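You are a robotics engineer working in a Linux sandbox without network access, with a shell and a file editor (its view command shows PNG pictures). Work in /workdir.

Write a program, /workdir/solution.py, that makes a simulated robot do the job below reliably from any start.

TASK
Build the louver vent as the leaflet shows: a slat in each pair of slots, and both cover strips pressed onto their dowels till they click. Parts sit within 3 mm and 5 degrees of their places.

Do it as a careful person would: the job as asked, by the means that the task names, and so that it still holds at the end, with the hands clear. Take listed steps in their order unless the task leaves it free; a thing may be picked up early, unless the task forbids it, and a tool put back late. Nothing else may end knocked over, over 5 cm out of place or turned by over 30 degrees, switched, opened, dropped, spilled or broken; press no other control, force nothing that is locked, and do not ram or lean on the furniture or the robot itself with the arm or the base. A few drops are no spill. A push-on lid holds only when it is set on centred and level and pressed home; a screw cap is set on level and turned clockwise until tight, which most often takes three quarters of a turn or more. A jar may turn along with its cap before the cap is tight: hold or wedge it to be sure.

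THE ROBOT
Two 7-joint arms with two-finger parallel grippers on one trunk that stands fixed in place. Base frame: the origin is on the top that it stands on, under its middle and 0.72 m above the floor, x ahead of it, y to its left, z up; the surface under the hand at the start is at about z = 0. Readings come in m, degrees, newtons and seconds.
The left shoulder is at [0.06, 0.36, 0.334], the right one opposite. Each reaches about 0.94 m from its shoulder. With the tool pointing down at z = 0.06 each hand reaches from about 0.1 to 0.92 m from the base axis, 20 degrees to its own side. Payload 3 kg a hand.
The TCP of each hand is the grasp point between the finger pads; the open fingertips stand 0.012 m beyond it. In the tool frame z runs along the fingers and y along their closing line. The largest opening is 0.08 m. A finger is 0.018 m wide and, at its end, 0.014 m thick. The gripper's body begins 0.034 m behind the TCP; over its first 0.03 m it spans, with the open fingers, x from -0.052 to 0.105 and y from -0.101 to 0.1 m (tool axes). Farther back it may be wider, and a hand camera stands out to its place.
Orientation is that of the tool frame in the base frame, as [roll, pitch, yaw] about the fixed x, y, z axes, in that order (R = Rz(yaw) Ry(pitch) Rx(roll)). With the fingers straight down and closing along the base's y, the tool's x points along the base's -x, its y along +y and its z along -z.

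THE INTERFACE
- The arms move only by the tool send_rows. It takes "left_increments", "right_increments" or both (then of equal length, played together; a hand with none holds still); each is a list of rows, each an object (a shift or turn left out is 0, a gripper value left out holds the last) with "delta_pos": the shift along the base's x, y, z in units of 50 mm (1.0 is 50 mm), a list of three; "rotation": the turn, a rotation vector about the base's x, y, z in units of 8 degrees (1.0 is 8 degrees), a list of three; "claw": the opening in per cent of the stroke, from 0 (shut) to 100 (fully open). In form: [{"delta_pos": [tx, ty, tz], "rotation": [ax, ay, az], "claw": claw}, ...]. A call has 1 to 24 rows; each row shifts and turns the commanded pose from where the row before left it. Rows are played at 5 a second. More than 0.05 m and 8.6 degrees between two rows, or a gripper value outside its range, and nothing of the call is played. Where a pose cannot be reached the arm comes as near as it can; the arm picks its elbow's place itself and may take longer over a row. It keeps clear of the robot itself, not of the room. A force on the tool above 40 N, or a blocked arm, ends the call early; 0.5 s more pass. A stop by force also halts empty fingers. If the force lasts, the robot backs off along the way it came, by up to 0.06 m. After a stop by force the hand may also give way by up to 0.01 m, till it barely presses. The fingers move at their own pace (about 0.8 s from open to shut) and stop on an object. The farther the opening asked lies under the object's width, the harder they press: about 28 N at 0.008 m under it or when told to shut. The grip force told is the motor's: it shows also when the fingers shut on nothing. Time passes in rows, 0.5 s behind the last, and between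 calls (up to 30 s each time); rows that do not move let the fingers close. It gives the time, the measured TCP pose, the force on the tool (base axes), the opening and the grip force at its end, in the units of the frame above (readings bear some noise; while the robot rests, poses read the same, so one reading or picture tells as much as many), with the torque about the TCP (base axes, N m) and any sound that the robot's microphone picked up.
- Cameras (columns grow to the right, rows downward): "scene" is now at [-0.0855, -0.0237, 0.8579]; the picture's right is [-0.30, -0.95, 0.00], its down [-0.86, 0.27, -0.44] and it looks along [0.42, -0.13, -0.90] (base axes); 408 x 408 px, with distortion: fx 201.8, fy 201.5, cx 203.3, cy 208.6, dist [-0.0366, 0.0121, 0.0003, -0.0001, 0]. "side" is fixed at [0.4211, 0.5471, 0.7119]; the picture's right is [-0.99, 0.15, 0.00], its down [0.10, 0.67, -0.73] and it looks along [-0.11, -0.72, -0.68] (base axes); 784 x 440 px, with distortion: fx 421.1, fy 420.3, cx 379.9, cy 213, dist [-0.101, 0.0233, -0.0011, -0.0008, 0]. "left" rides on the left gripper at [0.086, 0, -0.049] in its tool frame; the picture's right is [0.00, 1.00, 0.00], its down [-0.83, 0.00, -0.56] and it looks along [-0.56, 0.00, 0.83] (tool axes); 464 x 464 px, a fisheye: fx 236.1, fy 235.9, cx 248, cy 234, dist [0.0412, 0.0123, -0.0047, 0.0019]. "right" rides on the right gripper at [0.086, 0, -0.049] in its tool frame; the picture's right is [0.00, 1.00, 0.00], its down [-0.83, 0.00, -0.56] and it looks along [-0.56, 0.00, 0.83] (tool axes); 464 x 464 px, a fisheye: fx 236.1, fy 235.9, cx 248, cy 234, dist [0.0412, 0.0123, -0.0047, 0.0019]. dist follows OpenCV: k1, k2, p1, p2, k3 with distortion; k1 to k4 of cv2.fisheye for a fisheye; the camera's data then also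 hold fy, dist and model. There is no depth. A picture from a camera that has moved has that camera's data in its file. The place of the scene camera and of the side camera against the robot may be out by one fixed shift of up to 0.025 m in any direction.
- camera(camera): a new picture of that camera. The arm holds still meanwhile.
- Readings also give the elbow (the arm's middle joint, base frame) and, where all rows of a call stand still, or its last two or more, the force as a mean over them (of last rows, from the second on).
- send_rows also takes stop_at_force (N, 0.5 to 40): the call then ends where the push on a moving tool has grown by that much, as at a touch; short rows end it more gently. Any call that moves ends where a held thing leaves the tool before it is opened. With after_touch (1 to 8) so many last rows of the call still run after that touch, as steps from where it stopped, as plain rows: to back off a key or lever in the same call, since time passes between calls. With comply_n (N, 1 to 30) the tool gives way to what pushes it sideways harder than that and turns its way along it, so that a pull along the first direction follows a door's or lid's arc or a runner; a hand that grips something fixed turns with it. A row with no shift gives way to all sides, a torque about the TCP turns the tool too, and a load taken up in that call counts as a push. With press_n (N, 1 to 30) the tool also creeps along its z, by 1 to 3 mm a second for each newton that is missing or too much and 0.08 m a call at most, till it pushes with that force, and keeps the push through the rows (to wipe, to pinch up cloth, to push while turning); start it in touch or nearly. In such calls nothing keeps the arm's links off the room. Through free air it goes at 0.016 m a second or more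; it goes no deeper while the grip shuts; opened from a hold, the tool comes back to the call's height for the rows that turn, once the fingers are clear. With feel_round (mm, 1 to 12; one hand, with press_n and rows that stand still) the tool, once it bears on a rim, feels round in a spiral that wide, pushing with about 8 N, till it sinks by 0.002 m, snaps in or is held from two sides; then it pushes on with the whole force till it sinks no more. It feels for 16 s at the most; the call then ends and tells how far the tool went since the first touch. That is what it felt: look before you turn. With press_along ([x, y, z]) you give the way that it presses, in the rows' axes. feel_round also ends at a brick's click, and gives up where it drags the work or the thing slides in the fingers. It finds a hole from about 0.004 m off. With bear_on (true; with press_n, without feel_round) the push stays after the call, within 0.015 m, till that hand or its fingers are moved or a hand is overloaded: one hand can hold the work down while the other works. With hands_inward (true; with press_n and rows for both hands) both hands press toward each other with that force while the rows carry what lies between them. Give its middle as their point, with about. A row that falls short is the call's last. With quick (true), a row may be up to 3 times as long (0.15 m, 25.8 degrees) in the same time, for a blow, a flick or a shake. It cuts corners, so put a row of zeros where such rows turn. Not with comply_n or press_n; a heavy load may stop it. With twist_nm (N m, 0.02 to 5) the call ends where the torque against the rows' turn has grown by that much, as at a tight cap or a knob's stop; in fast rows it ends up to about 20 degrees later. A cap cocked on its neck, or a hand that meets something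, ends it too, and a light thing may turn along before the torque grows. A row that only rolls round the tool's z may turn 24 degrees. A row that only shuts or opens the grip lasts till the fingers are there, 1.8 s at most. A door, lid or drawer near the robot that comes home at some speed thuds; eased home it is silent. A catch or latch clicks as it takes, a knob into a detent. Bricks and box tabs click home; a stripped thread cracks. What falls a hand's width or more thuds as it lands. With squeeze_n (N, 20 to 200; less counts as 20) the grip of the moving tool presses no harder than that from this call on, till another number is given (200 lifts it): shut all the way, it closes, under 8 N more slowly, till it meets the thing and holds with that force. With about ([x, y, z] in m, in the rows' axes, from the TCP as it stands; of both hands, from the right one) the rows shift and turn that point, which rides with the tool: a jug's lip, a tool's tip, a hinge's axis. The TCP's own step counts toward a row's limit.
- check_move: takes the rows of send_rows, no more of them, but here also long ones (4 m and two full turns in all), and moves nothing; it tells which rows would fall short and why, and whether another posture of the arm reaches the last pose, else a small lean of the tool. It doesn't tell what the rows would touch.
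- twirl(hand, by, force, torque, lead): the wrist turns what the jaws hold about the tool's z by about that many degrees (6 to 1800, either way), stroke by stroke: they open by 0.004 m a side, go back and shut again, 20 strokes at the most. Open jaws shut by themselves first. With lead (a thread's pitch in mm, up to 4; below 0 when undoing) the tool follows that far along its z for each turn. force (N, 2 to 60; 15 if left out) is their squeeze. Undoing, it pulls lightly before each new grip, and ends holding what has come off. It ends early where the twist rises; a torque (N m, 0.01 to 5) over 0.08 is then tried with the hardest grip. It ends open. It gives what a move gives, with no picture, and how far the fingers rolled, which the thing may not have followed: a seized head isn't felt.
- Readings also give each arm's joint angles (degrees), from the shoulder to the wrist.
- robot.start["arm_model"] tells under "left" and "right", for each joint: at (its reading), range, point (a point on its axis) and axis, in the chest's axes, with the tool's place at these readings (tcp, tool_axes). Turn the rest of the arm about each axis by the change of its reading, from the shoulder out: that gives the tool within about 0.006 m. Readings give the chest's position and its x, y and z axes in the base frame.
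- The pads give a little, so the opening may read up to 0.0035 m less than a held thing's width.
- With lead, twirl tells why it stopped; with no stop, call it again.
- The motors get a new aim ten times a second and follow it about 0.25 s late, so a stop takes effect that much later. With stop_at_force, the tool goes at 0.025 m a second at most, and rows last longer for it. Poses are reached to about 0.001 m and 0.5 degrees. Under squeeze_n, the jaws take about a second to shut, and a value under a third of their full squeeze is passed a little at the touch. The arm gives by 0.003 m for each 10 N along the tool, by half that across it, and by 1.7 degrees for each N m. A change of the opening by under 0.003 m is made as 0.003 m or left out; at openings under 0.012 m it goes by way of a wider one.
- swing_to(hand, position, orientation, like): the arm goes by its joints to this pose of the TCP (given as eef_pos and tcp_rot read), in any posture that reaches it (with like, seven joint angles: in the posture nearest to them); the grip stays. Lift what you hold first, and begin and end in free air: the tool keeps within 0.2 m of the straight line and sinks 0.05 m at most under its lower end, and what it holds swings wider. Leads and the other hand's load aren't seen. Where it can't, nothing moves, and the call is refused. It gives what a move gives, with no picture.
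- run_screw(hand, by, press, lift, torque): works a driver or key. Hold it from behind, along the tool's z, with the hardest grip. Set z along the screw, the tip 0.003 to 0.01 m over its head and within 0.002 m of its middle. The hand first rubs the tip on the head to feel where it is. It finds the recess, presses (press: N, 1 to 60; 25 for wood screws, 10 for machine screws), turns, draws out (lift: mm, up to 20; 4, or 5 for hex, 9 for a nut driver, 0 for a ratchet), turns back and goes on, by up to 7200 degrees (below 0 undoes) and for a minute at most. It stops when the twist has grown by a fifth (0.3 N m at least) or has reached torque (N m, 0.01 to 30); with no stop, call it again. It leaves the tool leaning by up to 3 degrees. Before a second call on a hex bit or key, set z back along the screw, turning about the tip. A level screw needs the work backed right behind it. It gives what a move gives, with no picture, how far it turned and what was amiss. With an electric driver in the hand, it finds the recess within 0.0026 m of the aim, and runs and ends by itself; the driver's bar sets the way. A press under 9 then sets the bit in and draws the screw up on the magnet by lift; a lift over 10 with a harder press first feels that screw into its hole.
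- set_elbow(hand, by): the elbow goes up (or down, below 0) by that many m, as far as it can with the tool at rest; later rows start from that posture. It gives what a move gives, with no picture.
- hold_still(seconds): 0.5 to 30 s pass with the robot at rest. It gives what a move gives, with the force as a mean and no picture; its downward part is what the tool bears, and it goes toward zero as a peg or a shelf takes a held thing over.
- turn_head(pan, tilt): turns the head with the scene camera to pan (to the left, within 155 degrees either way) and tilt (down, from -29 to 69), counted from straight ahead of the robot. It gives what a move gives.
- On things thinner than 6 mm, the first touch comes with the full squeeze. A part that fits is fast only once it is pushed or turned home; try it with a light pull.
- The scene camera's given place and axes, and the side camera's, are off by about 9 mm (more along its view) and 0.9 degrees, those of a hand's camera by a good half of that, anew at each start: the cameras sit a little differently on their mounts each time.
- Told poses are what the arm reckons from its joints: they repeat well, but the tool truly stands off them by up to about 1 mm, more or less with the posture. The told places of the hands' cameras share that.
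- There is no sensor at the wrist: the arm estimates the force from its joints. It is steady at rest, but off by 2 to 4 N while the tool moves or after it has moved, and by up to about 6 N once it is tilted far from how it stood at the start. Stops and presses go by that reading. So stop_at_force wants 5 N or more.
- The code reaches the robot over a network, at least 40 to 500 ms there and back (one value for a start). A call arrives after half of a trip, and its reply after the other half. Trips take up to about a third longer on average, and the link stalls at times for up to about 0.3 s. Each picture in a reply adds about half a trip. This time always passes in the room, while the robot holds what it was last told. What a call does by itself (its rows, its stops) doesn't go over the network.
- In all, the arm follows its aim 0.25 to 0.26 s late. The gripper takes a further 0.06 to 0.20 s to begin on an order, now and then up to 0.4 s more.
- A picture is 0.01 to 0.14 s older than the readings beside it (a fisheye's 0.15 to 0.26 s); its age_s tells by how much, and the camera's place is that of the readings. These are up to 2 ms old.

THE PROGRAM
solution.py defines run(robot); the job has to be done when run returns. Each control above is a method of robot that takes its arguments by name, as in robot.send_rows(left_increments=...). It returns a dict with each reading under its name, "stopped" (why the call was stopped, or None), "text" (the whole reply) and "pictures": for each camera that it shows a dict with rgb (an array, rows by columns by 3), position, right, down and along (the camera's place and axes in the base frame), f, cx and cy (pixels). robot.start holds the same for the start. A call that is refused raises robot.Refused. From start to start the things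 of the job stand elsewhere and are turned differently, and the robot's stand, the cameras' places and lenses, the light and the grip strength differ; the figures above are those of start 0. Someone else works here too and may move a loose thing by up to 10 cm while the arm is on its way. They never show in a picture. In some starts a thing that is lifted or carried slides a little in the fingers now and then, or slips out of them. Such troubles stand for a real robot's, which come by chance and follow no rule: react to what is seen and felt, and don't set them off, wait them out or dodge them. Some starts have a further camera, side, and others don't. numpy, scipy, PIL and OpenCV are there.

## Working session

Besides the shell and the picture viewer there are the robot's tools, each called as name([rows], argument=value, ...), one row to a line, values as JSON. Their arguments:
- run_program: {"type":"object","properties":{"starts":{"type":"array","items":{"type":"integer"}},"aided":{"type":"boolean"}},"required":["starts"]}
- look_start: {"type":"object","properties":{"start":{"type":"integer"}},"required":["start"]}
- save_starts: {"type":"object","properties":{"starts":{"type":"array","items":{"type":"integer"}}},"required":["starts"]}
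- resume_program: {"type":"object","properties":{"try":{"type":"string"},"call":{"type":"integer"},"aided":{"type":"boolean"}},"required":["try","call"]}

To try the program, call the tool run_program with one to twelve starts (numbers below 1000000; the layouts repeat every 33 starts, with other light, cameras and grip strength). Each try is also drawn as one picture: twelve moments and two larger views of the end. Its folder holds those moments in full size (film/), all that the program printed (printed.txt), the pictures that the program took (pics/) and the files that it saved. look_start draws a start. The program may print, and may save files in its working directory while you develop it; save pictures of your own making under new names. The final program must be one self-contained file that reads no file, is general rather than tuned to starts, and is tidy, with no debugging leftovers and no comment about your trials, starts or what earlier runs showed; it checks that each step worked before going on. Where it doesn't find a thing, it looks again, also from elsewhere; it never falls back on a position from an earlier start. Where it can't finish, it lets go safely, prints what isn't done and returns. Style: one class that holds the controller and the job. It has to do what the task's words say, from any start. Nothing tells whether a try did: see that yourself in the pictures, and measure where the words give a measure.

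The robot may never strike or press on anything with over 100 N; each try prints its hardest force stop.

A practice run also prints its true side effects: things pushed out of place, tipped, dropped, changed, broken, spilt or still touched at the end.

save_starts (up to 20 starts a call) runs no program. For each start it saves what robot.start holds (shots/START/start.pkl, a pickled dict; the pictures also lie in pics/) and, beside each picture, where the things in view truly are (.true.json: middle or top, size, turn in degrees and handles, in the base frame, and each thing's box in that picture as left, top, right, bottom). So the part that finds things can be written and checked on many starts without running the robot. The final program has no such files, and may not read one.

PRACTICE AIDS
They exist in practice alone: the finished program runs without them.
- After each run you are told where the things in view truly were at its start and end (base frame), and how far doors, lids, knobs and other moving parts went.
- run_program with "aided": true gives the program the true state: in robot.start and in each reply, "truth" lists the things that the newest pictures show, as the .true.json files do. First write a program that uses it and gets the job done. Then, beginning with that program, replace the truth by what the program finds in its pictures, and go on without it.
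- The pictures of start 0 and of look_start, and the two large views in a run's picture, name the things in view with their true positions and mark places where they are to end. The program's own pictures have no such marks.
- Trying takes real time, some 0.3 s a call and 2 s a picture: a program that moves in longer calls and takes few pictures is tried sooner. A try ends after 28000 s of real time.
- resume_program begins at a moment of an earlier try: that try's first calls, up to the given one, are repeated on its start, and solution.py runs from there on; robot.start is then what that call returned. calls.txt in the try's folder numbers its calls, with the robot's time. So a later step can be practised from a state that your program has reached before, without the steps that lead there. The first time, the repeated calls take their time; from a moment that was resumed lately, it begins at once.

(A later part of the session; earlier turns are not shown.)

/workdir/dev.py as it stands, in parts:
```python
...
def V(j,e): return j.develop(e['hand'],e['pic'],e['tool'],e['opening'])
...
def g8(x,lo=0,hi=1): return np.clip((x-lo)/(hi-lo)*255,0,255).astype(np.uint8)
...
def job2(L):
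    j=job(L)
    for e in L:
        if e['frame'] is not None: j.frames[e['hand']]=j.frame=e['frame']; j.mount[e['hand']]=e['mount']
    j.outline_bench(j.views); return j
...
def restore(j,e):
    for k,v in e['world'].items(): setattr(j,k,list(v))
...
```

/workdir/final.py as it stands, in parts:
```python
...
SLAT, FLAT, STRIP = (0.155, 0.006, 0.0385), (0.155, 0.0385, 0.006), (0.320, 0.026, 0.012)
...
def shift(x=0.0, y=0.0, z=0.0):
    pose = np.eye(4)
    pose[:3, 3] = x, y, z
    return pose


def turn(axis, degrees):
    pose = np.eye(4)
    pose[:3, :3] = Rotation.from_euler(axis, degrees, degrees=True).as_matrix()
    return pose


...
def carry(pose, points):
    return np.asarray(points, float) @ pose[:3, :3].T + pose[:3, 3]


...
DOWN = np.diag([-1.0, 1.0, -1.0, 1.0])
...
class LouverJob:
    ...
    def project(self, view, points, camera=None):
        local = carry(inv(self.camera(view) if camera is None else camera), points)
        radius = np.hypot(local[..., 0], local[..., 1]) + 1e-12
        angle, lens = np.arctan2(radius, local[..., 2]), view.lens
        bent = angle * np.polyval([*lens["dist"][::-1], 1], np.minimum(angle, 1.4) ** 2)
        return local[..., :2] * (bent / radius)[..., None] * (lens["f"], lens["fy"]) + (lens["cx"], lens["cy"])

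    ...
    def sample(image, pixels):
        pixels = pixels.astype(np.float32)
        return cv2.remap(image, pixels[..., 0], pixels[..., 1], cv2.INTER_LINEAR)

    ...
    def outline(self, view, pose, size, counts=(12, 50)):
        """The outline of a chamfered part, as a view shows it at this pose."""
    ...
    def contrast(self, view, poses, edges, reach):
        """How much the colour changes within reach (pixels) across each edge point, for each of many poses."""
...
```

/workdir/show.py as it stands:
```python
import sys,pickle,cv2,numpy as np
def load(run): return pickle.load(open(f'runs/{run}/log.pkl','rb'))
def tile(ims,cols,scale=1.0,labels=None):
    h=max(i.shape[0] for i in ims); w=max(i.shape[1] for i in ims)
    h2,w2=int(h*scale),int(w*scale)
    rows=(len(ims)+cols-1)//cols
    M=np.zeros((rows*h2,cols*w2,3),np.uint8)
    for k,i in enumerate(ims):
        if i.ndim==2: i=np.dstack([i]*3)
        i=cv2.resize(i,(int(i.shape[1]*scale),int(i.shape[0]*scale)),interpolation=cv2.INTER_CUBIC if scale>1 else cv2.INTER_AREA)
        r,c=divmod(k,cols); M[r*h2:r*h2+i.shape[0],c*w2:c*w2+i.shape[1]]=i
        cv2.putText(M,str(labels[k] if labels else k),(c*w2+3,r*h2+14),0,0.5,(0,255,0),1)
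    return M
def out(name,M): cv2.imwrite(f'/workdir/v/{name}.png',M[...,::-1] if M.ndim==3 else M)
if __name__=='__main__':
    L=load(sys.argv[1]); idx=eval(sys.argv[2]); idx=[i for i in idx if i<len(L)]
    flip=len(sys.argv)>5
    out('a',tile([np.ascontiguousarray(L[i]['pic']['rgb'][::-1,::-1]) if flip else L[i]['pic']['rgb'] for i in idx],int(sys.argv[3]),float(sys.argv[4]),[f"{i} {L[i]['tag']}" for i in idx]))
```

View /workdir/v/a.png

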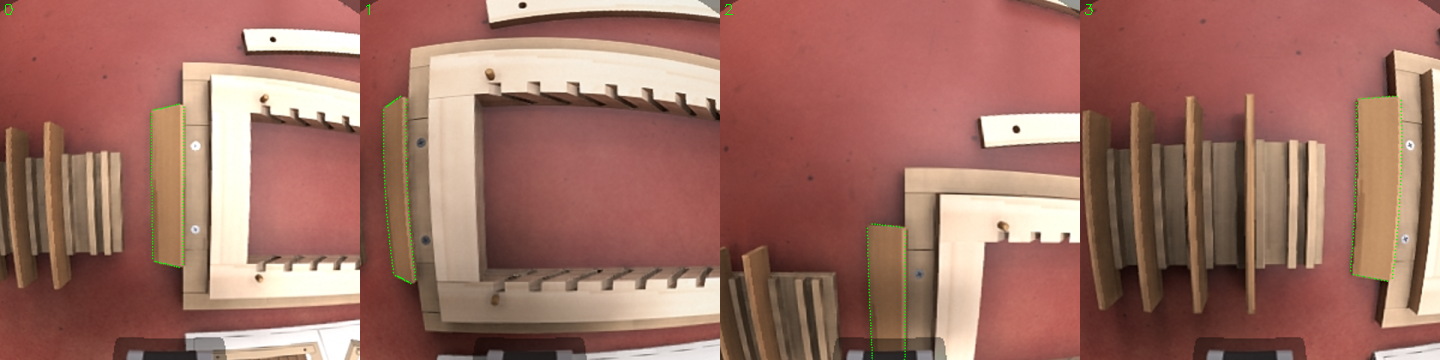

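```bash
cd /workdir; cat > t1.py <<'E'
exec(open('dev.py').read())
L=load('017_start3'); j=job2(L); idx=[i for i,e in enumerate(L) if e['tag']=='look_round']; e=L[idx[-1]]; restore(j,e)
vs=[V(j,L[i]) for i in idx]
for p in (shift(0.4437,-0.1465,0.012)@turn('x',34)@DOWN@shift(z=-0.003),shift(0.4437,-0.1477,0.0128)@turn('x',40)@DOWN@shift(z=-0.003)):
  for v in vs:
    size=FLAT; face = np.array(list(itertools.product(np.linspace(-0.47, 0.47, 9) * size[0], np.array([-0.38, 0, 0.38]) * size[1], [0])))
    st=j.contrast(v,p[None],j.outline(v,p,size,(4,12)),1.4).reshape(-1,4).mean(1)
    t=j.sample(v.tone,j.project(v,carry(p,face))[None])[0]
    print(st,'red %.2f brown %.2f'%(t[:,0].mean()/.5,t[:,1].mean()/.7),'sd',t.std(0))
v=vs[0]
for n,q in (('frame',(0.16,0,0.036)),('jig',(0.19,0.02,0.02)),('bench',(0,0,0))):
    print(n,j.sample(np.dstack([v.red,v.brown,v.light]),j.project(v,carry(j.frame,[q]))[None])[0])
out('a',tile([g8(x[20:320,100:400],*r) for x,r in ((v.red,(-.5,1.5)),(v.brown,(-.3,1.2)),(v.light,(3.5,5.6)))],3,1.3))
E
python3 t1.py
```

```text
[0.71 0.59 0.56 0.52 0.56 0.26 0.27 0.2 ] red -0.21 brown 0.78 sd [0.02 0.02 0.14]
[0.53 0.62 0.58 0.52 0.62 0.19 0.22 0.22] red -0.15 brown 0.76 sd [0.04 0.03 0.11]
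[0.   0.72 0.   0.55 0.62 0.   0.2  0.23] red -0.12 brown 0.50 sd [0.06 0.32 0.18]
[0.79 0.65 0.56 0.54 0.57 0.16 0.14 0.14] red -0.25 brown 0.77 sd [0.02 0.02 0.09]
[0.78 0.61 0.57 0.52 0.57 0.2  0.22 0.19] red -0.20 brown 0.77 sd [0.02 0.02 0.14]
[0.7  0.63 0.57 0.51 0.62 0.36 0.33 0.28] red -0.13 brown 0.74 sd [0.04 0.03 0.11]
[0.   0.65 0.   0.55 0.62 0.   0.2  0.32] red -0.11 brown 0.49 sd [0.05 0.31 0.17]
[0.93 0.78 0.58 0.57 0.57 0.17 0.15 0.15] red -0.24 brown 0.76 sd [0.02 0.01 0.09]
frame [[-0.31  0.03  5.56]]
jig [[-0.21  0.37  5.13]]
bench [[0.99 0.01 4.69]]
```

View /workdir/v/a.png

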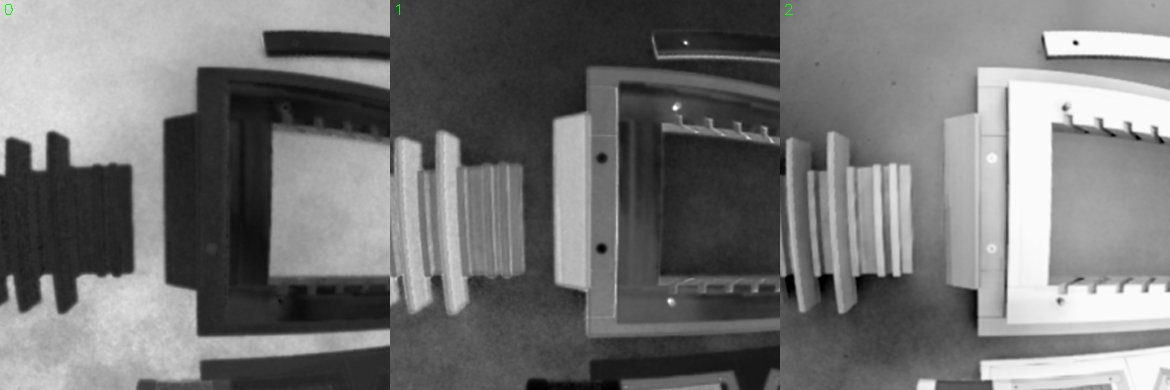

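```bash
cd /workdir && cat build.sh && cat src/10_head.py && cat src/30_arm.py
```

```text
#!/bin/bash
cd /workdir; cat src/10_head.py src/30_arm.py src/40_vision.py src/50_job.py > final.py
if [ "$1" = final ]; then cp final.py solution.py; else cat final.py src/90_dev.py > solution.py; echo "CFG = dict($1)" >> solution.py; fi
python3 -m py_compile solution.py && wc -l final.py; python3 -m pyflakes final.py 2>/dev/null
"""Build the louver vent: nine slats into their slots, then two cover strips onto their dowels.

Poses are 4 x 4 matrices in the base frame, lengths are in m and angles in degrees.
The frame's x runs along its rails, toward the end that the slats lean to; its origin is on the bench.
A loose part's origin is the middle of its upper side, with x along it and z down, like the tool's.
"""
import functools
import itertools
import math
from types import SimpleNamespace

import cv2
import numpy as np
from scipy.spatial.transform import Rotation

HANDS = ("left", "right")

# The frame: half sizes outside and inside, its slots and its dowels.
FRAME_TOP, FRAME_OUT, FRAME_IN = 0.036, (0.177, 0.105), (0.142, 0.070)
SLOTS, SLOT_PITCH, FIRST_MOUTH, MOUTH, SLOT_BACK = 9, 0.028, 0.1275, 0.009, 0.078
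DOWEL_X, DOWEL_Y, DOWEL_TOP, HOLE = 0.130, 0.083, 0.047, 0.0072
HOME_X, HOME_Z = 0.112, 0.020
# The parts (a slat on its edge, a slat lying flat, a cover strip): length, width along the closing line, height.
SLAT, FLAT, STRIP = (0.155, 0.006, 0.0385), (0.155, 0.0385, 0.006), (0.320, 0.026, 0.012)
CHAMFER, SLAT_TOP = 0.0015, 0.0505
# The hand: how far its fingertips stand beyond the TCP, and the box of its body.
FINGERTIP, BODY = 0.012, ((-0.032, 0.032), (-0.101, 0.101), (-0.10, -0.034))
# The TCP's height when it carries a part and when the arm swings.
CARRY, SWING = 0.105, 0.125


def shift(x=0.0, y=0.0, z=0.0):
    pose = np.eye(4)
    pose[:3, 3] = x, y, z
    return pose


def turn(axis, degrees):
    pose = np.eye(4)
    pose[:3, :3] = Rotation.from_euler(axis, degrees, degrees=True).as_matrix()
    return pose


def nudge(step):
    """The pose for a shift (m) followed by a rotation vector (rad), or a stack of such poses."""
    pose = np.tile(np.eye(4), (*step.shape[:-1], 1, 1))
    pose[..., :3, 3], pose[..., :3, :3] = step[..., :3], Rotation.from_rotvec(step[..., 3:]).as_matrix()
    return pose


def rigid(columns, position):
    """The pose at a position whose axes are nearest to these columns."""
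    u, _, vt = np.linalg.svd(np.stack(columns, axis=1))
    pose = shift(*position)
    pose[:3, :3] = u @ vt
    return pose


def carry(pose, points):
    return np.asarray(points, float) @ pose[:3, :3].T + pose[:3, 3]


def between(a, b):
    """The shift and the rotation vector (degrees) from pose a to pose b, in the base's axes."""
    return b[:3, 3] - a[:3, 3], Rotation.from_matrix(b[:3, :3] @ a[:3, :3].T).as_rotvec(degrees=True)


def stepped(pose, move, rotation):
    """A pose after a shift and a turn (degrees) along the base's axes."""
    result = shift(*(pose[:3, 3] + move))
    result[:3, :3] = Rotation.from_rotvec(rotation, degrees=True).as_matrix() @ pose[:3, :3]
    return result


def apart(a, b):
    return tuple(float(np.linalg.norm(v)) for v in between(a, b))


def raised(pose, dz):
    return shift(z=dz) @ pose


def at_height(pose, z):
    return raised(pose, z - pose[2, 3])


def block(pose, size):
    """Points that fill a box whose origin is the middle of its upper side."""
    spans = (-size[0] / 2, size[0] / 2), (-size[1] / 2, size[1] / 2), (0, size[2])
    grid = np.meshgrid(*(np.linspace(low, high, 2 + int((high - low) / 0.007)) for low, high in spans))
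    return carry(pose, np.stack(grid, axis=-1).reshape(-1, 3))


def heading(v):
    return math.degrees(math.atan2(v[1], v[0]))


inv = np.linalg.inv
DOWN = np.diag([-1.0, 1.0, -1.0, 1.0])
BODY_POINTS = np.array(list(itertools.product(*(np.linspace(*span, count) for span, count in zip(BODY, (3, 11, 3))))))
# The channels in which the edges of pale wood, of a held slat and of a slat in its stand show best.
LIGHT, BROWN, WOOD = (lambda view: view.light), (lambda view: view.brown), (lambda view: view.brown + 0.5 * view.light)
# Ways to hold a part, as (cost, its pose in the tool's frame). Pitched and off-centre ones serve near a shoulder.
GRIPS = {
    SLAT: [(cost, turn("y", -pitch) @ shift(x, 0, -0.003))
           for cost, x, pitch in ((0, 0, 0), (0.25, 0.01, 6), (0.5, 0.015, 12), (0.7, 0.02, 18), (1.2, 0.025, 24), (0.9, 0, -10))],
    FLAT: [(cost + 0.3 * (side < 0), shift(side * x, 0, FINGERTIP - 0.0052))
           for cost, x in ((0, 0.05), (0.2, 0.058), (0.4, 0.066)) for side in (-1, 1)],
    STRIP: [(abs(x - 0.05) * 15 + abs(pitch) / 25, turn("y", -pitch) @ shift(-x, 0, 0.0015 + 0.00016 * abs(pitch)))
            for x in (0.035, 0.05, 0.07, 0.085) for pitch in (0, 10, 20, -10) if x > 0.04 or pitch > 0],
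}
# How wide the fingers open for a part, and from how far the hand looks at it before it grips.
OPENING, HOVER = {SLAT: 0.026, FLAT: 0.047, STRIP: 0.034}, {SLAT: 0.04, FLAT: 0.06, STRIP: 0.06}


class GiveUp(Exception):
    """The job cannot go on."""


class LouverJob:
    """Drives both arms and their cameras through the job."""

    def __init__(self, robot):
        self.robot = robot
        self.state = robot.start
        self.aim = {hand: self.tool(hand) for hand in HANDS}
        self.arm = {hand: self.read_arm(hand) for hand in HANDS}
        self.mount = {hand: self.read_mount(hand) for hand in HANDS}
        self.parked, self.heard, self.bench_colour = set(), "", {}
        self.frame, self.frames, self.bench = None, {}, None
        self.slats, self.strips, self.grooves, self.barred = [], [], [], []
        self.empty, self.covers, self.lost = list(range(SLOTS)), [], None
        self.chance = np.random.default_rng(0)

    # ---------------------------------------------------------------- the arms' reach

    def read_arm(self, hand):
        model, chest = self.state["arm_model"][hand], np.array(self.state["chest position"])
        axes, points = np.array(model["axis"]), np.array(model["point"]) + chest
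        return SimpleNamespace(
            at=np.array(model["at"]), limits=np.array(model["range"]), points=points, shoulder=points[0],
            axes=axes / np.linalg.norm(axes, axis=1, keepdims=True),
            tool=rigid(np.array(model["tool_axes"]), model["tcp"] + chest))

    def read_mount(self, hand):
        picture = self.state["pictures"][hand]
        camera = rigid([picture["right"], picture["down"], picture["along"]], picture["position"])
        return inv(self.tool(hand)) @ camera

    def forward(self, hand, joints):
        """The tool's pose and its Jacobian at these joint angles."""
        arm, pose, points, axes = self.arm[hand], np.eye(4), [], []
        turns = Rotation.from_rotvec(arm.axes * (joints - arm.at)[:, None], degrees=True).as_matrix()
        for point, axis, rotation in zip(arm.points, arm.axes, turns):
            points.append(carry(pose, point))
            axes.append(pose[:3, :3] @ axis)
            step = shift(*(point - rotation @ point))
            step[:3, :3] = rotation
            pose = pose @ step
        pose, axes = pose @ arm.tool, np.array(axes)
        return pose, np.vstack([np.cross(axes, pose[:3, 3] - points).T, 0.3 * axes.T])

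    def posture(self, hand, pose):
        """The joint angles that reach a pose with the elbow upright, or None."""
        arm = self.arm[hand]
        joints = np.array([0.0, 10.0, 0.0, 125.0, 0.0, 45.0, 0.0])
        joints[0] = arm.axes[0, 2] * heading(pose[:3, 3] - arm.shoulder)
        start = self.forward(hand, joints)[0]
        joints[6] = -arm.axes[0, 2] * (heading(pose[:3, 0]) - heading(start[:3, 0]))
        middle = arm.limits[6].mean()
        joints[6] = (joints[6] - middle + 180) % 360 - 180 + middle
        for _ in range(25):
            reached, jacobian = self.forward(hand, joints)
            move, rotation = between(reached, pose)
            error = np.r_[move, 0.3 * np.radians(rotation)]
            if np.linalg.norm(error) < 0.001:
                return joints
            jacobian[:, 2] = 0
            step = np.degrees(jacobian.T @ np.linalg.solve(jacobian @ jacobian.T + 1e-4 * np.eye(6), error))
            joints = joints + step / max(1.0, np.abs(step).max() / 20)
        return None

    def strain(self, hand, *poses):
        """0 for poses in easy reach, about 1 at the edge of it, infinite beyond it or against the robot."""
        worst, limits = 0.0, self.arm[hand].limits
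        for pose in poses:
            body = carry(pose, BODY_POINTS)
            if (np.hypot(body[:, 0], body[:, 1]) < np.where(body[:, 2] < 0.09, 0.056, 0.03)).any():
                return math.inf
            if any((np.linalg.norm((body - arm.shoulder)[:, :2], axis=1) < 0.115).any() for arm in self.arm.values()):
                return math.inf
            joints = self.posture(hand, pose)
            if joints is None:
                return math.inf
            room, wanted = np.minimum(joints - limits[:, 0], limits[:, 1] - joints), np.array([30, 20, 30, 14, 40, 30, 35])
            stretched, wrist_straight = (55 - joints[3]) / 30, (14 - joints[5]) / 20
            forearm = np.linspace(self.arm[hand].shoulder, carry(pose, (0, 0, -0.21)), 20)
            round_trunk = min(0.9, (0.13 - np.hypot(forearm[:, 0], forearm[:, 1]).min()) / 0.07)
            worst = max(worst, np.max((wanted - room) / (0.85 * wanted)), stretched, wrist_straight, round_trunk)
        return worst if worst < 1 else math.inf

    # ---------------------------------------------------------------- moving

    def tool(self, hand):
        return shift(*self.state[hand + "_eef_pos"]) @ turn("xyz", self.state[hand + "_tcp_rot"])

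    def opening(self, hand):
        return self.state[hand + "_opening"]

    @staticmethod
    def rows(start, poses, step, angle):
        rows = []
        for pose in poses:
            move, rotation = between(start, pose)
            count = max(1, math.ceil(max(np.linalg.norm(move) / step, np.linalg.norm(rotation) / angle)))
            rows += [{"delta_pos": (move / count / 0.05).tolist(), "rotation": (rotation / count / 8).tolist()}
                     for _ in range(count)]
            start = pose
        return rows

    def note(self, reply):
        self.state = reply
        self.heard += str(reply.get("heard") or "")

    def send(self, hand, rows, **options):
        self.note(self.robot.send_rows(**{hand + "_increments": rows}, **options))

    def arrived(self, hand, aim):
        distance, rotation = apart(self.tool(hand), aim)
        there = not self.state["stopped"] and distance < 0.008 and rotation < 3
        self.aim[hand] = aim if there else self.tool(hand)
        self.parked.discard(hand)
        return there

    def move(self, hand, *poses, step=0.03, angle=7.5, **options):
        """Goes through the poses in straight lines; tells whether the last one was reached."""
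        rows = self.rows(self.aim[hand], poses, step, angle)
        for first in range(0, len(rows), 24):
            batch, aim = rows[first:first + 24], self.aim[hand]
            for row in batch:
                aim = stepped(aim, np.multiply(row["delta_pos"], 0.05), np.multiply(row["rotation"], 8))
            self.send(hand, batch, **options)
            if not self.arrived(hand, aim):
                return False
        return True

    def swing(self, hand, pose):
        """Goes to a pose by the joints, with the elbow upright."""
        joints = self.posture(hand, pose)
        if joints is None:
            return False
        orientation = Rotation.from_matrix(pose[:3, :3]).as_euler("xyz", degrees=True)
        try:
            self.note(self.robot.swing_to(
                hand=hand, position=pose[:3, 3].tolist(), orientation=orientation.tolist(), like=joints.tolist()))
        except self.robot.Refused:
            return False
        return self.arrived(hand, pose)

    def settle(self, hand, pose, tolerance=0.0004):
        """Goes to a pose in free air and trims it until the arm reads it; each try comes in along the tool."""
        aim = pose
        for _ in range(4):
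            self.move(hand, aim @ shift(z=-0.004), aim, aim, step=0.015)
            move, rotation = between(self.tool(hand), pose)
            if np.linalg.norm((move @ pose[:3, :3])[:2]) < tolerance and np.linalg.norm(rotation) < 0.2:
                break
            aim = stepped(aim, 0.7 * move, 0.7 * rotation)

    def grip(self, hand, opening):
        self.send(hand, [{"claw": opening / 0.0008}])

    @staticmethod
    def other(hand):
        return HANDS[1 - HANDS.index(hand)]

    def gate(self, hand, pose, height=SWING):
        """The pose above this one from which the hand moves clear of the parts, the trunk and the leaflet."""
        pose = at_height(pose, max(pose[2, 3], height))
        if self.frame is None or pose[2, 3] > 0.3:
            return pose
        beyond = (pose[:3, 3] - self.frame[:3, 3]) @ self.away()
        back = max(beyond, 0) if np.hypot(*pose[:2, 3]) > 0.25 else np.hypot(*pose[:2, 3]) - 0.25
        gate = shift(*-back * self.away()) @ pose
        return gate if self.strain(hand, gate) < math.inf else pose

    def away(self):
        """The direction across the frame that leads away from the robot."""
        return self.frame[:3, 1] * np.sign(self.frame[:3, 1] @ self.frame[:3, 3])

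    def withdraw(self, hand, height=SWING):
        here, gate = self.aim[hand], self.gate(hand, self.aim[hand], height)
        return apart(here, gate)[0] < 0.002 or self.move(hand, at_height(here, gate[2, 3]), gate)

    def travel(self, hand, goal):
        """Swings across the bench to a goal, with the other arm out of the way."""
        self.park(self.other(hand))
        self.withdraw(hand)
        gate = self.gate(hand, goal)
        return self.swing(hand, gate) and (apart(gate, goal)[0] < 0.001 or self.move(hand, at_height(goal, gate[2, 3]), goal))

    def bring(self, hand, *poses):
        """Carries a part over the poses to the last one, low and in straight lines where the wrist allows it."""
        self.park(self.other(hand))
        path = [at_height(pose, max(pose[2, 3], CARRY)) for pose in poses]
        postures = [self.posture(hand, pose) for pose in (self.aim[hand], *path)]
        if all(joints is not None for joints in postures) and np.ptp([joints[6] for joints in postures]) < 170:
            if self.withdraw(hand, CARRY) and self.move(hand, *path, poses[-1]):
                return True
        return self.opening(hand) > 0.003 and self.travel(hand, poses[-1])

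    def park(self, hand):
        """Raises a hand to where it is out of the other's way and its camera sees the bench."""
        if hand not in self.parked:
            x, y, _ = self.arm[hand].shoulder
            pose = shift(x + 0.28, y, 0.50) @ DOWN @ turn("y", 20)
            self.withdraw(hand)
            if self.swing(hand, pose) or self.move(hand, raised(self.aim[hand], 0.15)) and self.swing(hand, pose):
                self.parked.add(hand)
```

```bash
cd /workdir && cat src/40_vision.py
```

```text
    # ---------------------------------------------------------------- pictures

    def look(self, hand):
        """A new picture from a hand, once that has stood still for longer than a picture is old."""
        self.send(hand, [{}])
        picture = self.robot.camera(camera=hand)["pictures"][hand]
        return self.develop(hand, picture, self.tool(hand), self.opening(hand))

    def develop(self, hand, picture, tool, opening):
        """Maps of how red (like the bench), brown (like a slat) and light a picture is, and of what the hand leaves in sight."""
        view = SimpleNamespace(hand=hand, tool=tool, lens=picture, rgb=picture["rgb"].astype(np.float32))
        rows, columns = np.indices(view.rgb.shape[:2])
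        across, down = (columns - picture["cx"]) / picture["f"], (rows - picture["cy"]) / picture["fy"]
        view.clear = ((np.hypot(across, down) < 1.07) & (down < 0.70 - 0.23 * across ** 2)).astype(np.uint8)
        for side in (-1, 1):
            for near, far, top, bottom in ((0.0, 0.016, -0.007, 0.012), (0.008, 0.029, -0.040, -0.006)):
                corners = list(itertools.product((-0.01, 0.01), side * (opening / 2 + np.array([near, far])), (top, bottom)))
                self.hide(view, carry(tool, corners))
        r, g, b = np.log(cv2.GaussianBlur(view.rgb, (0, 0), 0.7) + 6).transpose(2, 0, 1)
        red, brown = r - 2 * g + b, g - b
        if hand not in self.bench_colour:
            bench = (view.clear > 0) & (red > np.percentile(red[view.clear > 0], 75))
            self.bench_colour[hand] = np.median(red[bench]), np.median(brown[bench])
        bench_red, bench_brown = self.bench_colour[hand]
        view.red, view.brown, view.light = 1 + (red - bench_red) / 0.45, (brown - bench_brown) / 0.35, g
        view.tone = np.dstack([0.5 * view.red, 0.7 * view.brown, view.light])
        return view

    def hide(self, view, corners):
        outline = cv2.convexHull(np.round(self.project(view, corners)).astype(np.int32))
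        cv2.fillConvexPoly(view.clear, outline, 0)
        cv2.polylines(view.clear, [outline], True, 0, 5)

    def camera(self, view):
        return view.tool @ self.mount[view.hand]

    def project(self, view, points, camera=None):
        local = carry(inv(self.camera(view) if camera is None else camera), points)
        radius = np.hypot(local[..., 0], local[..., 1]) + 1e-12
        angle, lens = np.arctan2(radius, local[..., 2]), view.lens
        bent = angle * np.polyval([*lens["dist"][::-1], 1], np.minimum(angle, 1.4) ** 2)
        return local[..., :2] * (bent / radius)[..., None] * (lens["f"], lens["fy"]) + (lens["cx"], lens["cy"])

    @staticmethod
    def sample(image, pixels):
        pixels = pixels.astype(np.float32)
        return cv2.remap(image, pixels[..., 0], pixels[..., 1], cv2.INTER_LINEAR)

    # ---------------------------------------------------------------- finding things by their colours

    def overhead(self, views, centre, size, cell):
        """The views' maps laid out on a level square round a centre; the nearest camera counts most."""
        steps = (np.arange(size) - (size - 1) / 2) * cell
        points = centre + np.stack([*np.meshgrid(steps, steps), np.zeros((size, size))], axis=-1)
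        total, weights = 0, 1e-9
        for view in views:
            pixels = self.project(view, points)
            distance = np.linalg.norm(points - self.camera(view)[:3, 3], axis=-1, keepdims=True)
            weight = self.sample(view.clear, pixels)[..., None] * distance ** -12
            yellow = (cv2.blur(view.brown, (3, 3)) > 1.25) & (view.light > np.median(view.light))
            brown = np.clip(view.brown, 0, 1) * (1 - cv2.dilate(yellow.astype(np.uint8), np.ones((7, 7))))
            maps = [np.clip(view.red, 0, 1), brown, view.light, np.ones_like(view.red)]
            total, weights = total + weight * self.sample(np.dstack(maps), pixels), weights + weight
        return (total / weights).astype(np.float32)

    def search(self, views, centre, reach, cell, angles, score, least, size):
        """Slides and turns a pattern of patches over the overhead maps; gives its best places as (score, pose), apart by size."""
        inner, margin = 2 * round(reach / cell) + 1, round((size[0] / 2 + 0.04) / cell)
        count = inner + 2 * margin
        maps, middle, found = self.overhead(views, centre, count, cell), (count - 1) / 2, []
        for angle in angles:
            turned = cv2.warpAffine(maps, cv2.getRotationMatrix2D((middle, middle), angle, 1), (count, count))

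            @functools.cache
            def means(length, width):
                sums = cv2.split(cv2.blur(turned, tuple(2 * int(side / cell / 2) + 1 for side in (length, width))))
                return [total / (sums[3] + 1e-3) for total in sums[:3]] + [sums[3]]

            def patch(length, width, along=0.0, across=0.0):
                row, column = margin + round(across / cell), margin + round(along / cell)
                red, brown, light, seen = (mean[row:row + inner, column:column + inner] for mean in means(length, width))
                return SimpleNamespace(red=red, brown=brown, light=light, seen=seen)

            scores = score(patch)
            for row, column in np.argwhere((scores > least) & (scores == cv2.dilate(scores, np.ones((7, 7))))) + margin:
                if math.hypot(row - middle, column - middle) * cell < reach:
                    place = shift(*centre) @ turn("z", angle) @ shift((column - middle) * cell, (row - middle) * cell)
                    found.append((float(scores[row - margin, column - margin]), place))
        kept = []
        for value, place in sorted(found, key=lambda item: -item[0]):
            if not any((np.abs(carry(inv(other), place[:3, 3])[:2]) < size).all() for _, other in kept):
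                kept.append((value, place))
        return kept

    @staticmethod
    def frame_score(patch):
        sides = [patch(0.32, 0.028, across=s * 0.098) for s in (-1, 1)] + [patch(0.028, 0.18, along=s * 0.168) for s in (-1, 1)]
        inside = patch(0.26, 0.12)
        return inside.red - np.max([side.red + 1 - side.seen for side in sides], axis=0) - np.mean([side.red for side in sides], axis=0)

    @staticmethod
    def stand_score(patch):
        parts = [patch(0.07, 0.045, along, across) for along in (-0.035, 0.035) for across in (-0.022, 0.022)]
        return np.min([np.minimum(part.brown, 1 - part.red) * part.seen for part in parts], axis=0)

    @staticmethod
    def strip_score(patch):
        def step(inner, outer):
            return np.clip(inner.light - outer.light, -0.6, 0.6) * np.minimum(inner.seen, outer.seen)

        thirds = []
        for along in (-0.105, 0.0, 0.105):
            top = patch(0.105, 0.021, along)
            sides = [step(top, patch(0.105, 0.004, along, s * 0.019)) for s in (-1, 1)]
            thirds.append((np.min(sides, axis=0) + np.mean(sides, axis=0)) / 2 - 0.5 * top.brown - top.red)
        ends = [step(patch(0.012, 0.018, s * 0.152), patch(0.012, 0.018, s * 0.169)) for s in (-1, 1)]
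        return (np.min(thirds, axis=0) + np.mean(thirds, axis=0)) / 2 + 0.3 * np.sum(ends, axis=0)

    @staticmethod
    def slat_score(patch):
        def wood(p):
            return np.exp(p.light) * p.brown

        top = patch(0.15, 0.004)
        level = wood(top) + 5
        ridge = [1 - wood(patch(0.15, 0.002, across=s * 0.006)) / level for s in (-1, 1)]
        tips = [(wood(patch(0.008, 0.004, s * 0.072)) - wood(patch(0.008, 0.004, s * 0.084))) / level for s in (-1, 1)]
        brown = np.min([patch(0.05, 0.004, along).brown for along in (-0.05, 0.0, 0.05)], axis=0)
        return np.minimum(brown, 0.8) * (np.min(ridge, axis=0) + np.mean(ridge, axis=0) + np.clip(tips, -1, 1).mean(axis=0))

    @staticmethod
    def lying_score(size, patch):
        def step(inner, outer):
            return np.minimum(np.abs(inner.light - outer.light) + np.abs(inner.brown - outer.brown) + outer.red - inner.red, 0.6)

        x, y = size[0] / 2, size[1] / 2
        steps = [step(*(patch(0.6 * x, 0.004, along * x, s * (y + gap)) for gap in (-0.006, 0.005)))
                 for along in (-0.65, 0, 0.65) for s in (-1, 1)]
        steps += [step(*(patch(0.004, y, s * (x + gap)) for gap in (-0.01, 0.008))) for s in (-1, 1)]
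        middle = patch(1.8 * x, y)
        off_colour = np.maximum(0.6 - middle.brown if size == FLAT else middle.brown - 0.3, 0)
        return (np.mean(steps, axis=0) - middle.red - off_colour) * middle.seen

    # ---------------------------------------------------------------- measuring things by their edges

    @staticmethod
    def edge(start, end, count, inward):
        """Points of a straight edge, each with the edge's direction and the side on which the part lies."""
        start, along = np.array(start, float), np.subtract(end, start)
        return [(start + along * (i + 0.5) / count, along / np.linalg.norm(along), inward) for i in range(count)]

    def frame_edges(self):
        (x_out, y_out), (x_in, y_in), z, edges = FRAME_OUT, FRAME_IN, FRAME_TOP, []
        for s in (-1, 1):
            edges += self.edge((s * x_out, -y_out, z), (s * x_out, y_out, z), 30, (-s, 0, 0))
            edges += self.edge((-x_out, s * y_out, z), (x_out, s * y_out, z), 50, (0, -s, 0))
            edges += self.edge((s * x_in, -y_in, z), (s * x_in, y_in, z), 25, (s, 0, 0))
            for slot in range(SLOTS):
                high = FIRST_MOUTH - slot * SLOT_PITCH + MOUTH / 2
                low = high - MOUTH
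                edges += self.edge((low - 0.002, s * y_in, z), (high - SLOT_PITCH + 0.002, s * y_in, z), 4, (0, s, 0))
                edges += self.edge((low + 0.0015, s * SLOT_BACK, z), (low + 0.005, s * SLOT_BACK, z), 2, (0, s, 0))
                for x, side in ((low, -1), (high, 1)):
                    edges += self.edge((x, s * (y_in + 0.002), z), (x, s * (SLOT_BACK - 0.002), z), 2, (side, 0, 0))
        return np.array(edges)

    def strip_edges(self):
        x, y, edges = STRIP[0] / 2, STRIP[1] / 2, []
        for s in (-1, 1):
            edges += self.edge((-x, s * y, 0), (x, s * y, 0), 60, (0, -s, 0))
        for angle in np.linspace(0, 2 * np.pi, 24, endpoint=False):
            out = np.array([math.cos(angle), math.sin(angle), 0])
            edges.append((HOLE / 2 * out + (DOWEL_X, 0, 0), (-out[1], out[0], 0), out))
        return np.array(edges)

    def outline(self, view, pose, size, counts=(12, 50)):
        """The outline of a chamfered part, as a view shows it at this pose."""
        eye, edges = carry(inv(pose), self.camera(view)[:3, 3]), []
        for (axis, count), s in itertools.product(enumerate(counts), (-1, 1)):
            half, out, along = size[axis] / 2, s * np.eye(3)[axis], np.eye(3)[1 - axis] * (size[1 - axis] / 2 - CHAMFER)
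            corners = (half - CHAMFER, 0), (half, CHAMFER), (half, size[2] - CHAMFER), (half - CHAMFER, size[2])
            reach, depth = max(corners, key=lambda corner: math.atan2(corner[0] - eye @ out, corner[1] - eye[2]))
            middle = reach * out + (0, 0, depth)
            edges += self.edge(middle - along, middle + along, count, -out)
        return np.array(edges)

    def contrast(self, view, poses, edges, reach):
        """How much the colour changes within reach (pixels) across each edge point, for each of many poses."""
        points, along = (edges[:, k] @ poses[:, :3, :3].transpose(0, 2, 1) for k in (0, 1))
        points = points + poses[:, None, :3, 3]
        at = self.project(view, points)
        normals = (self.project(view, points + 1e-4 * along) - at)[..., ::-1] * (1, -1)
        normals *= reach / (np.linalg.norm(normals, axis=2, keepdims=True) + 1e-12)
        change = self.sample(view.tone, at + normals) - self.sample(view.tone, at - normals)
        return np.linalg.norm(change, axis=2) * self.sample(view.clear, at)

    def trace(self, view, image, pixels, normals, spans):
        """How far along its normal from each pixel the image steps up most, and whether it does so clearly."""
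        steps = np.arange(-2 * math.ceil(spans.max()) - 7, 2 * math.ceil(spans.max()) + 8) / 2
        line, sideways = pixels[:, None] + steps[:, None] * normals[:, None], (normals[:, ::-1] * (1, -1))[:, None]

        def rise(picture):
            profile = sum(self.sample(picture, line + k * sideways) for k in (-1, 0, 1)) / 3
            return profile[:, 4:] - profile[:, :-4]

        kind, colour, steps = rise(image), np.linalg.norm(rise(view.rgb), axis=2), steps[2:-2]
        clear = self.sample(view.clear, line)[:, 2:-2]
        best = np.argmax(kind * clear * np.exp(-(steps / spans[:, None]) ** 4), axis=1)
        colour = colour * (np.abs(steps - steps[best][:, None]) < 2.1)
        weight = np.maximum(colour - 0.6 * colour.max(axis=1, keepdims=True), 0) + 1e-9
        return (weight * steps).sum(axis=1) / weight.sum(axis=1), kind[np.arange(len(best)), best] > 0.06

    def fit(self, views, edges, channel, pose, doubt, mount_doubt=(0, 0)):
        """Moves a pose, by about its doubt (3 shifts, 3 turns), till the edges lie on steps of a channel in the views.

        Gives the pose, the change of the camera's mount and the share of the edges in sight that were met:
        of those along the model or of those across it, whichever is less.
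        """
        scale = np.r_[doubt[:3], np.radians(doubt[3:]), [mount_doubt[0]] * 3, [math.radians(mount_doubt[1])] * 3]
        change, met = np.zeros(12), 0.0

        def pixels(view, points, values):
            return self.project(view, carry(pose @ nudge((values * scale)[:6]), points), self.camera(view) @ nudge((values * scale)[6:]))

        for trust in (1.0, 0.7, 0.45, 0.3, 0.15, 0.07, 0.0, 0.0):
            found = []
            for view in views:
                points, along, inward = edges[self.sample(view.clear, pixels(view, edges[:, 0], change)[None])[0] > 0].transpose(1, 0, 2)
                if not len(points):
                    continue
                at = pixels(view, points, change)
                normals = (pixels(view, points + 1e-4 * along, change) - at)[:, ::-1] * (1, -1)
                normals *= np.sign(((pixels(view, points + 1e-4 * inward, change) - at) * normals).sum(axis=1, keepdims=True))
                normals /= np.linalg.norm(normals, axis=1, keepdims=True) + 1e-12
                slopes = np.stack([((pixels(view, points, change + 0.01 * unit) - at) * normals).sum(axis=1) * 100 for unit in np.eye(12)], axis=1)
                spans = np.minimum(2.5 + 2.5 * trust * np.linalg.norm(slopes, axis=1), 70)
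                misses, good = self.trace(view, channel(view), at, normals, spans)
                found.append(np.column_stack([slopes, misses, spans, good, np.abs(inward[:, 0]) > 0.5]))
            if not found:
                break
            table = np.concatenate(found)
            slopes, (misses, spans, good, across), step = table[:, :12], table[:, 12:].T, np.zeros(12)
            for _ in range(8):
                weights = 0.1 * good / ((spans / 8) ** 2 + (misses - slopes @ step) ** 2)
                step = np.linalg.solve(slopes.T * weights @ slopes + np.eye(12), slopes.T * weights @ misses - change)
            hits = good * (np.abs(misses - slopes @ step) < 0.9)
            change, met = change + step, min(hits @ group / max(group.sum(), 6) for group in (across, 1 - across))
        return SimpleNamespace(pose=pose @ nudge((change * scale)[:6]), met=met, mount=nudge((change * scale)[6:]))

    def likeness(self, views, poses, size, reach):
        """How well each of many like poses of a lying part agrees with the views: steps all round it, plain wood within."""
        face = np.array(list(itertools.product(np.linspace(-0.47, 0.47, 9) * size[0], np.array([-0.38, 0, 0.38]) * size[1], [0])))
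        points, total = face @ poses[:, :3, :3].transpose(0, 2, 1) + poses[:, None, :3, 3], 0
        for view in views:
            steps = np.minimum(self.contrast(view, poses, self.outline(view, poses[0], size, (4, 12)), reach), 0.6)
            steps = steps.reshape(len(poses), -1, 4).mean(axis=2)
            tones = self.sample(view.tone, self.project(view, points))
            uneven = np.linalg.norm((tones - np.median(tones, axis=1, keepdims=True)) * (1, 1, 0.5), axis=2)
            red, brown = tones[..., 0] / 0.5, tones[..., 1] / 0.7
            off_colour = np.maximum(red - 0.3, 0) + np.maximum(0.5 - brown if size == FLAT else brown - 0.35, 0)
            total = total + steps.mean(axis=1) + 0.5 * steps.min(axis=1) - (uneven + off_colour).mean(axis=1)
        return total / len(views) + 50 * np.minimum(points[..., 2].min(axis=1) - size[2] / 2, 0)

    def climb(self, views, size, pose):
        """The likest pose of a lying part near a rough one, as (likeness, pose), by ever finer random trials."""
        poses = pose[None]
        for spread in np.geomspace(1, 0.04, 12):
            steps = self.chance.normal(size=(250, 6)) * spread * (0.006, 0.004, 0.01, 0.3, 0.015 / size[0], 0.005 / size[0])
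            trials = np.concatenate([poses, poses[self.chance.integers(len(poses), size=len(steps))] @ nudge(steps)])
            scores = self.likeness(views, trials, size, 1.2 + 4 * spread)
            poses = trials[np.argsort(-scores)[:12]]
        return float(scores.max()), poses[0]
```

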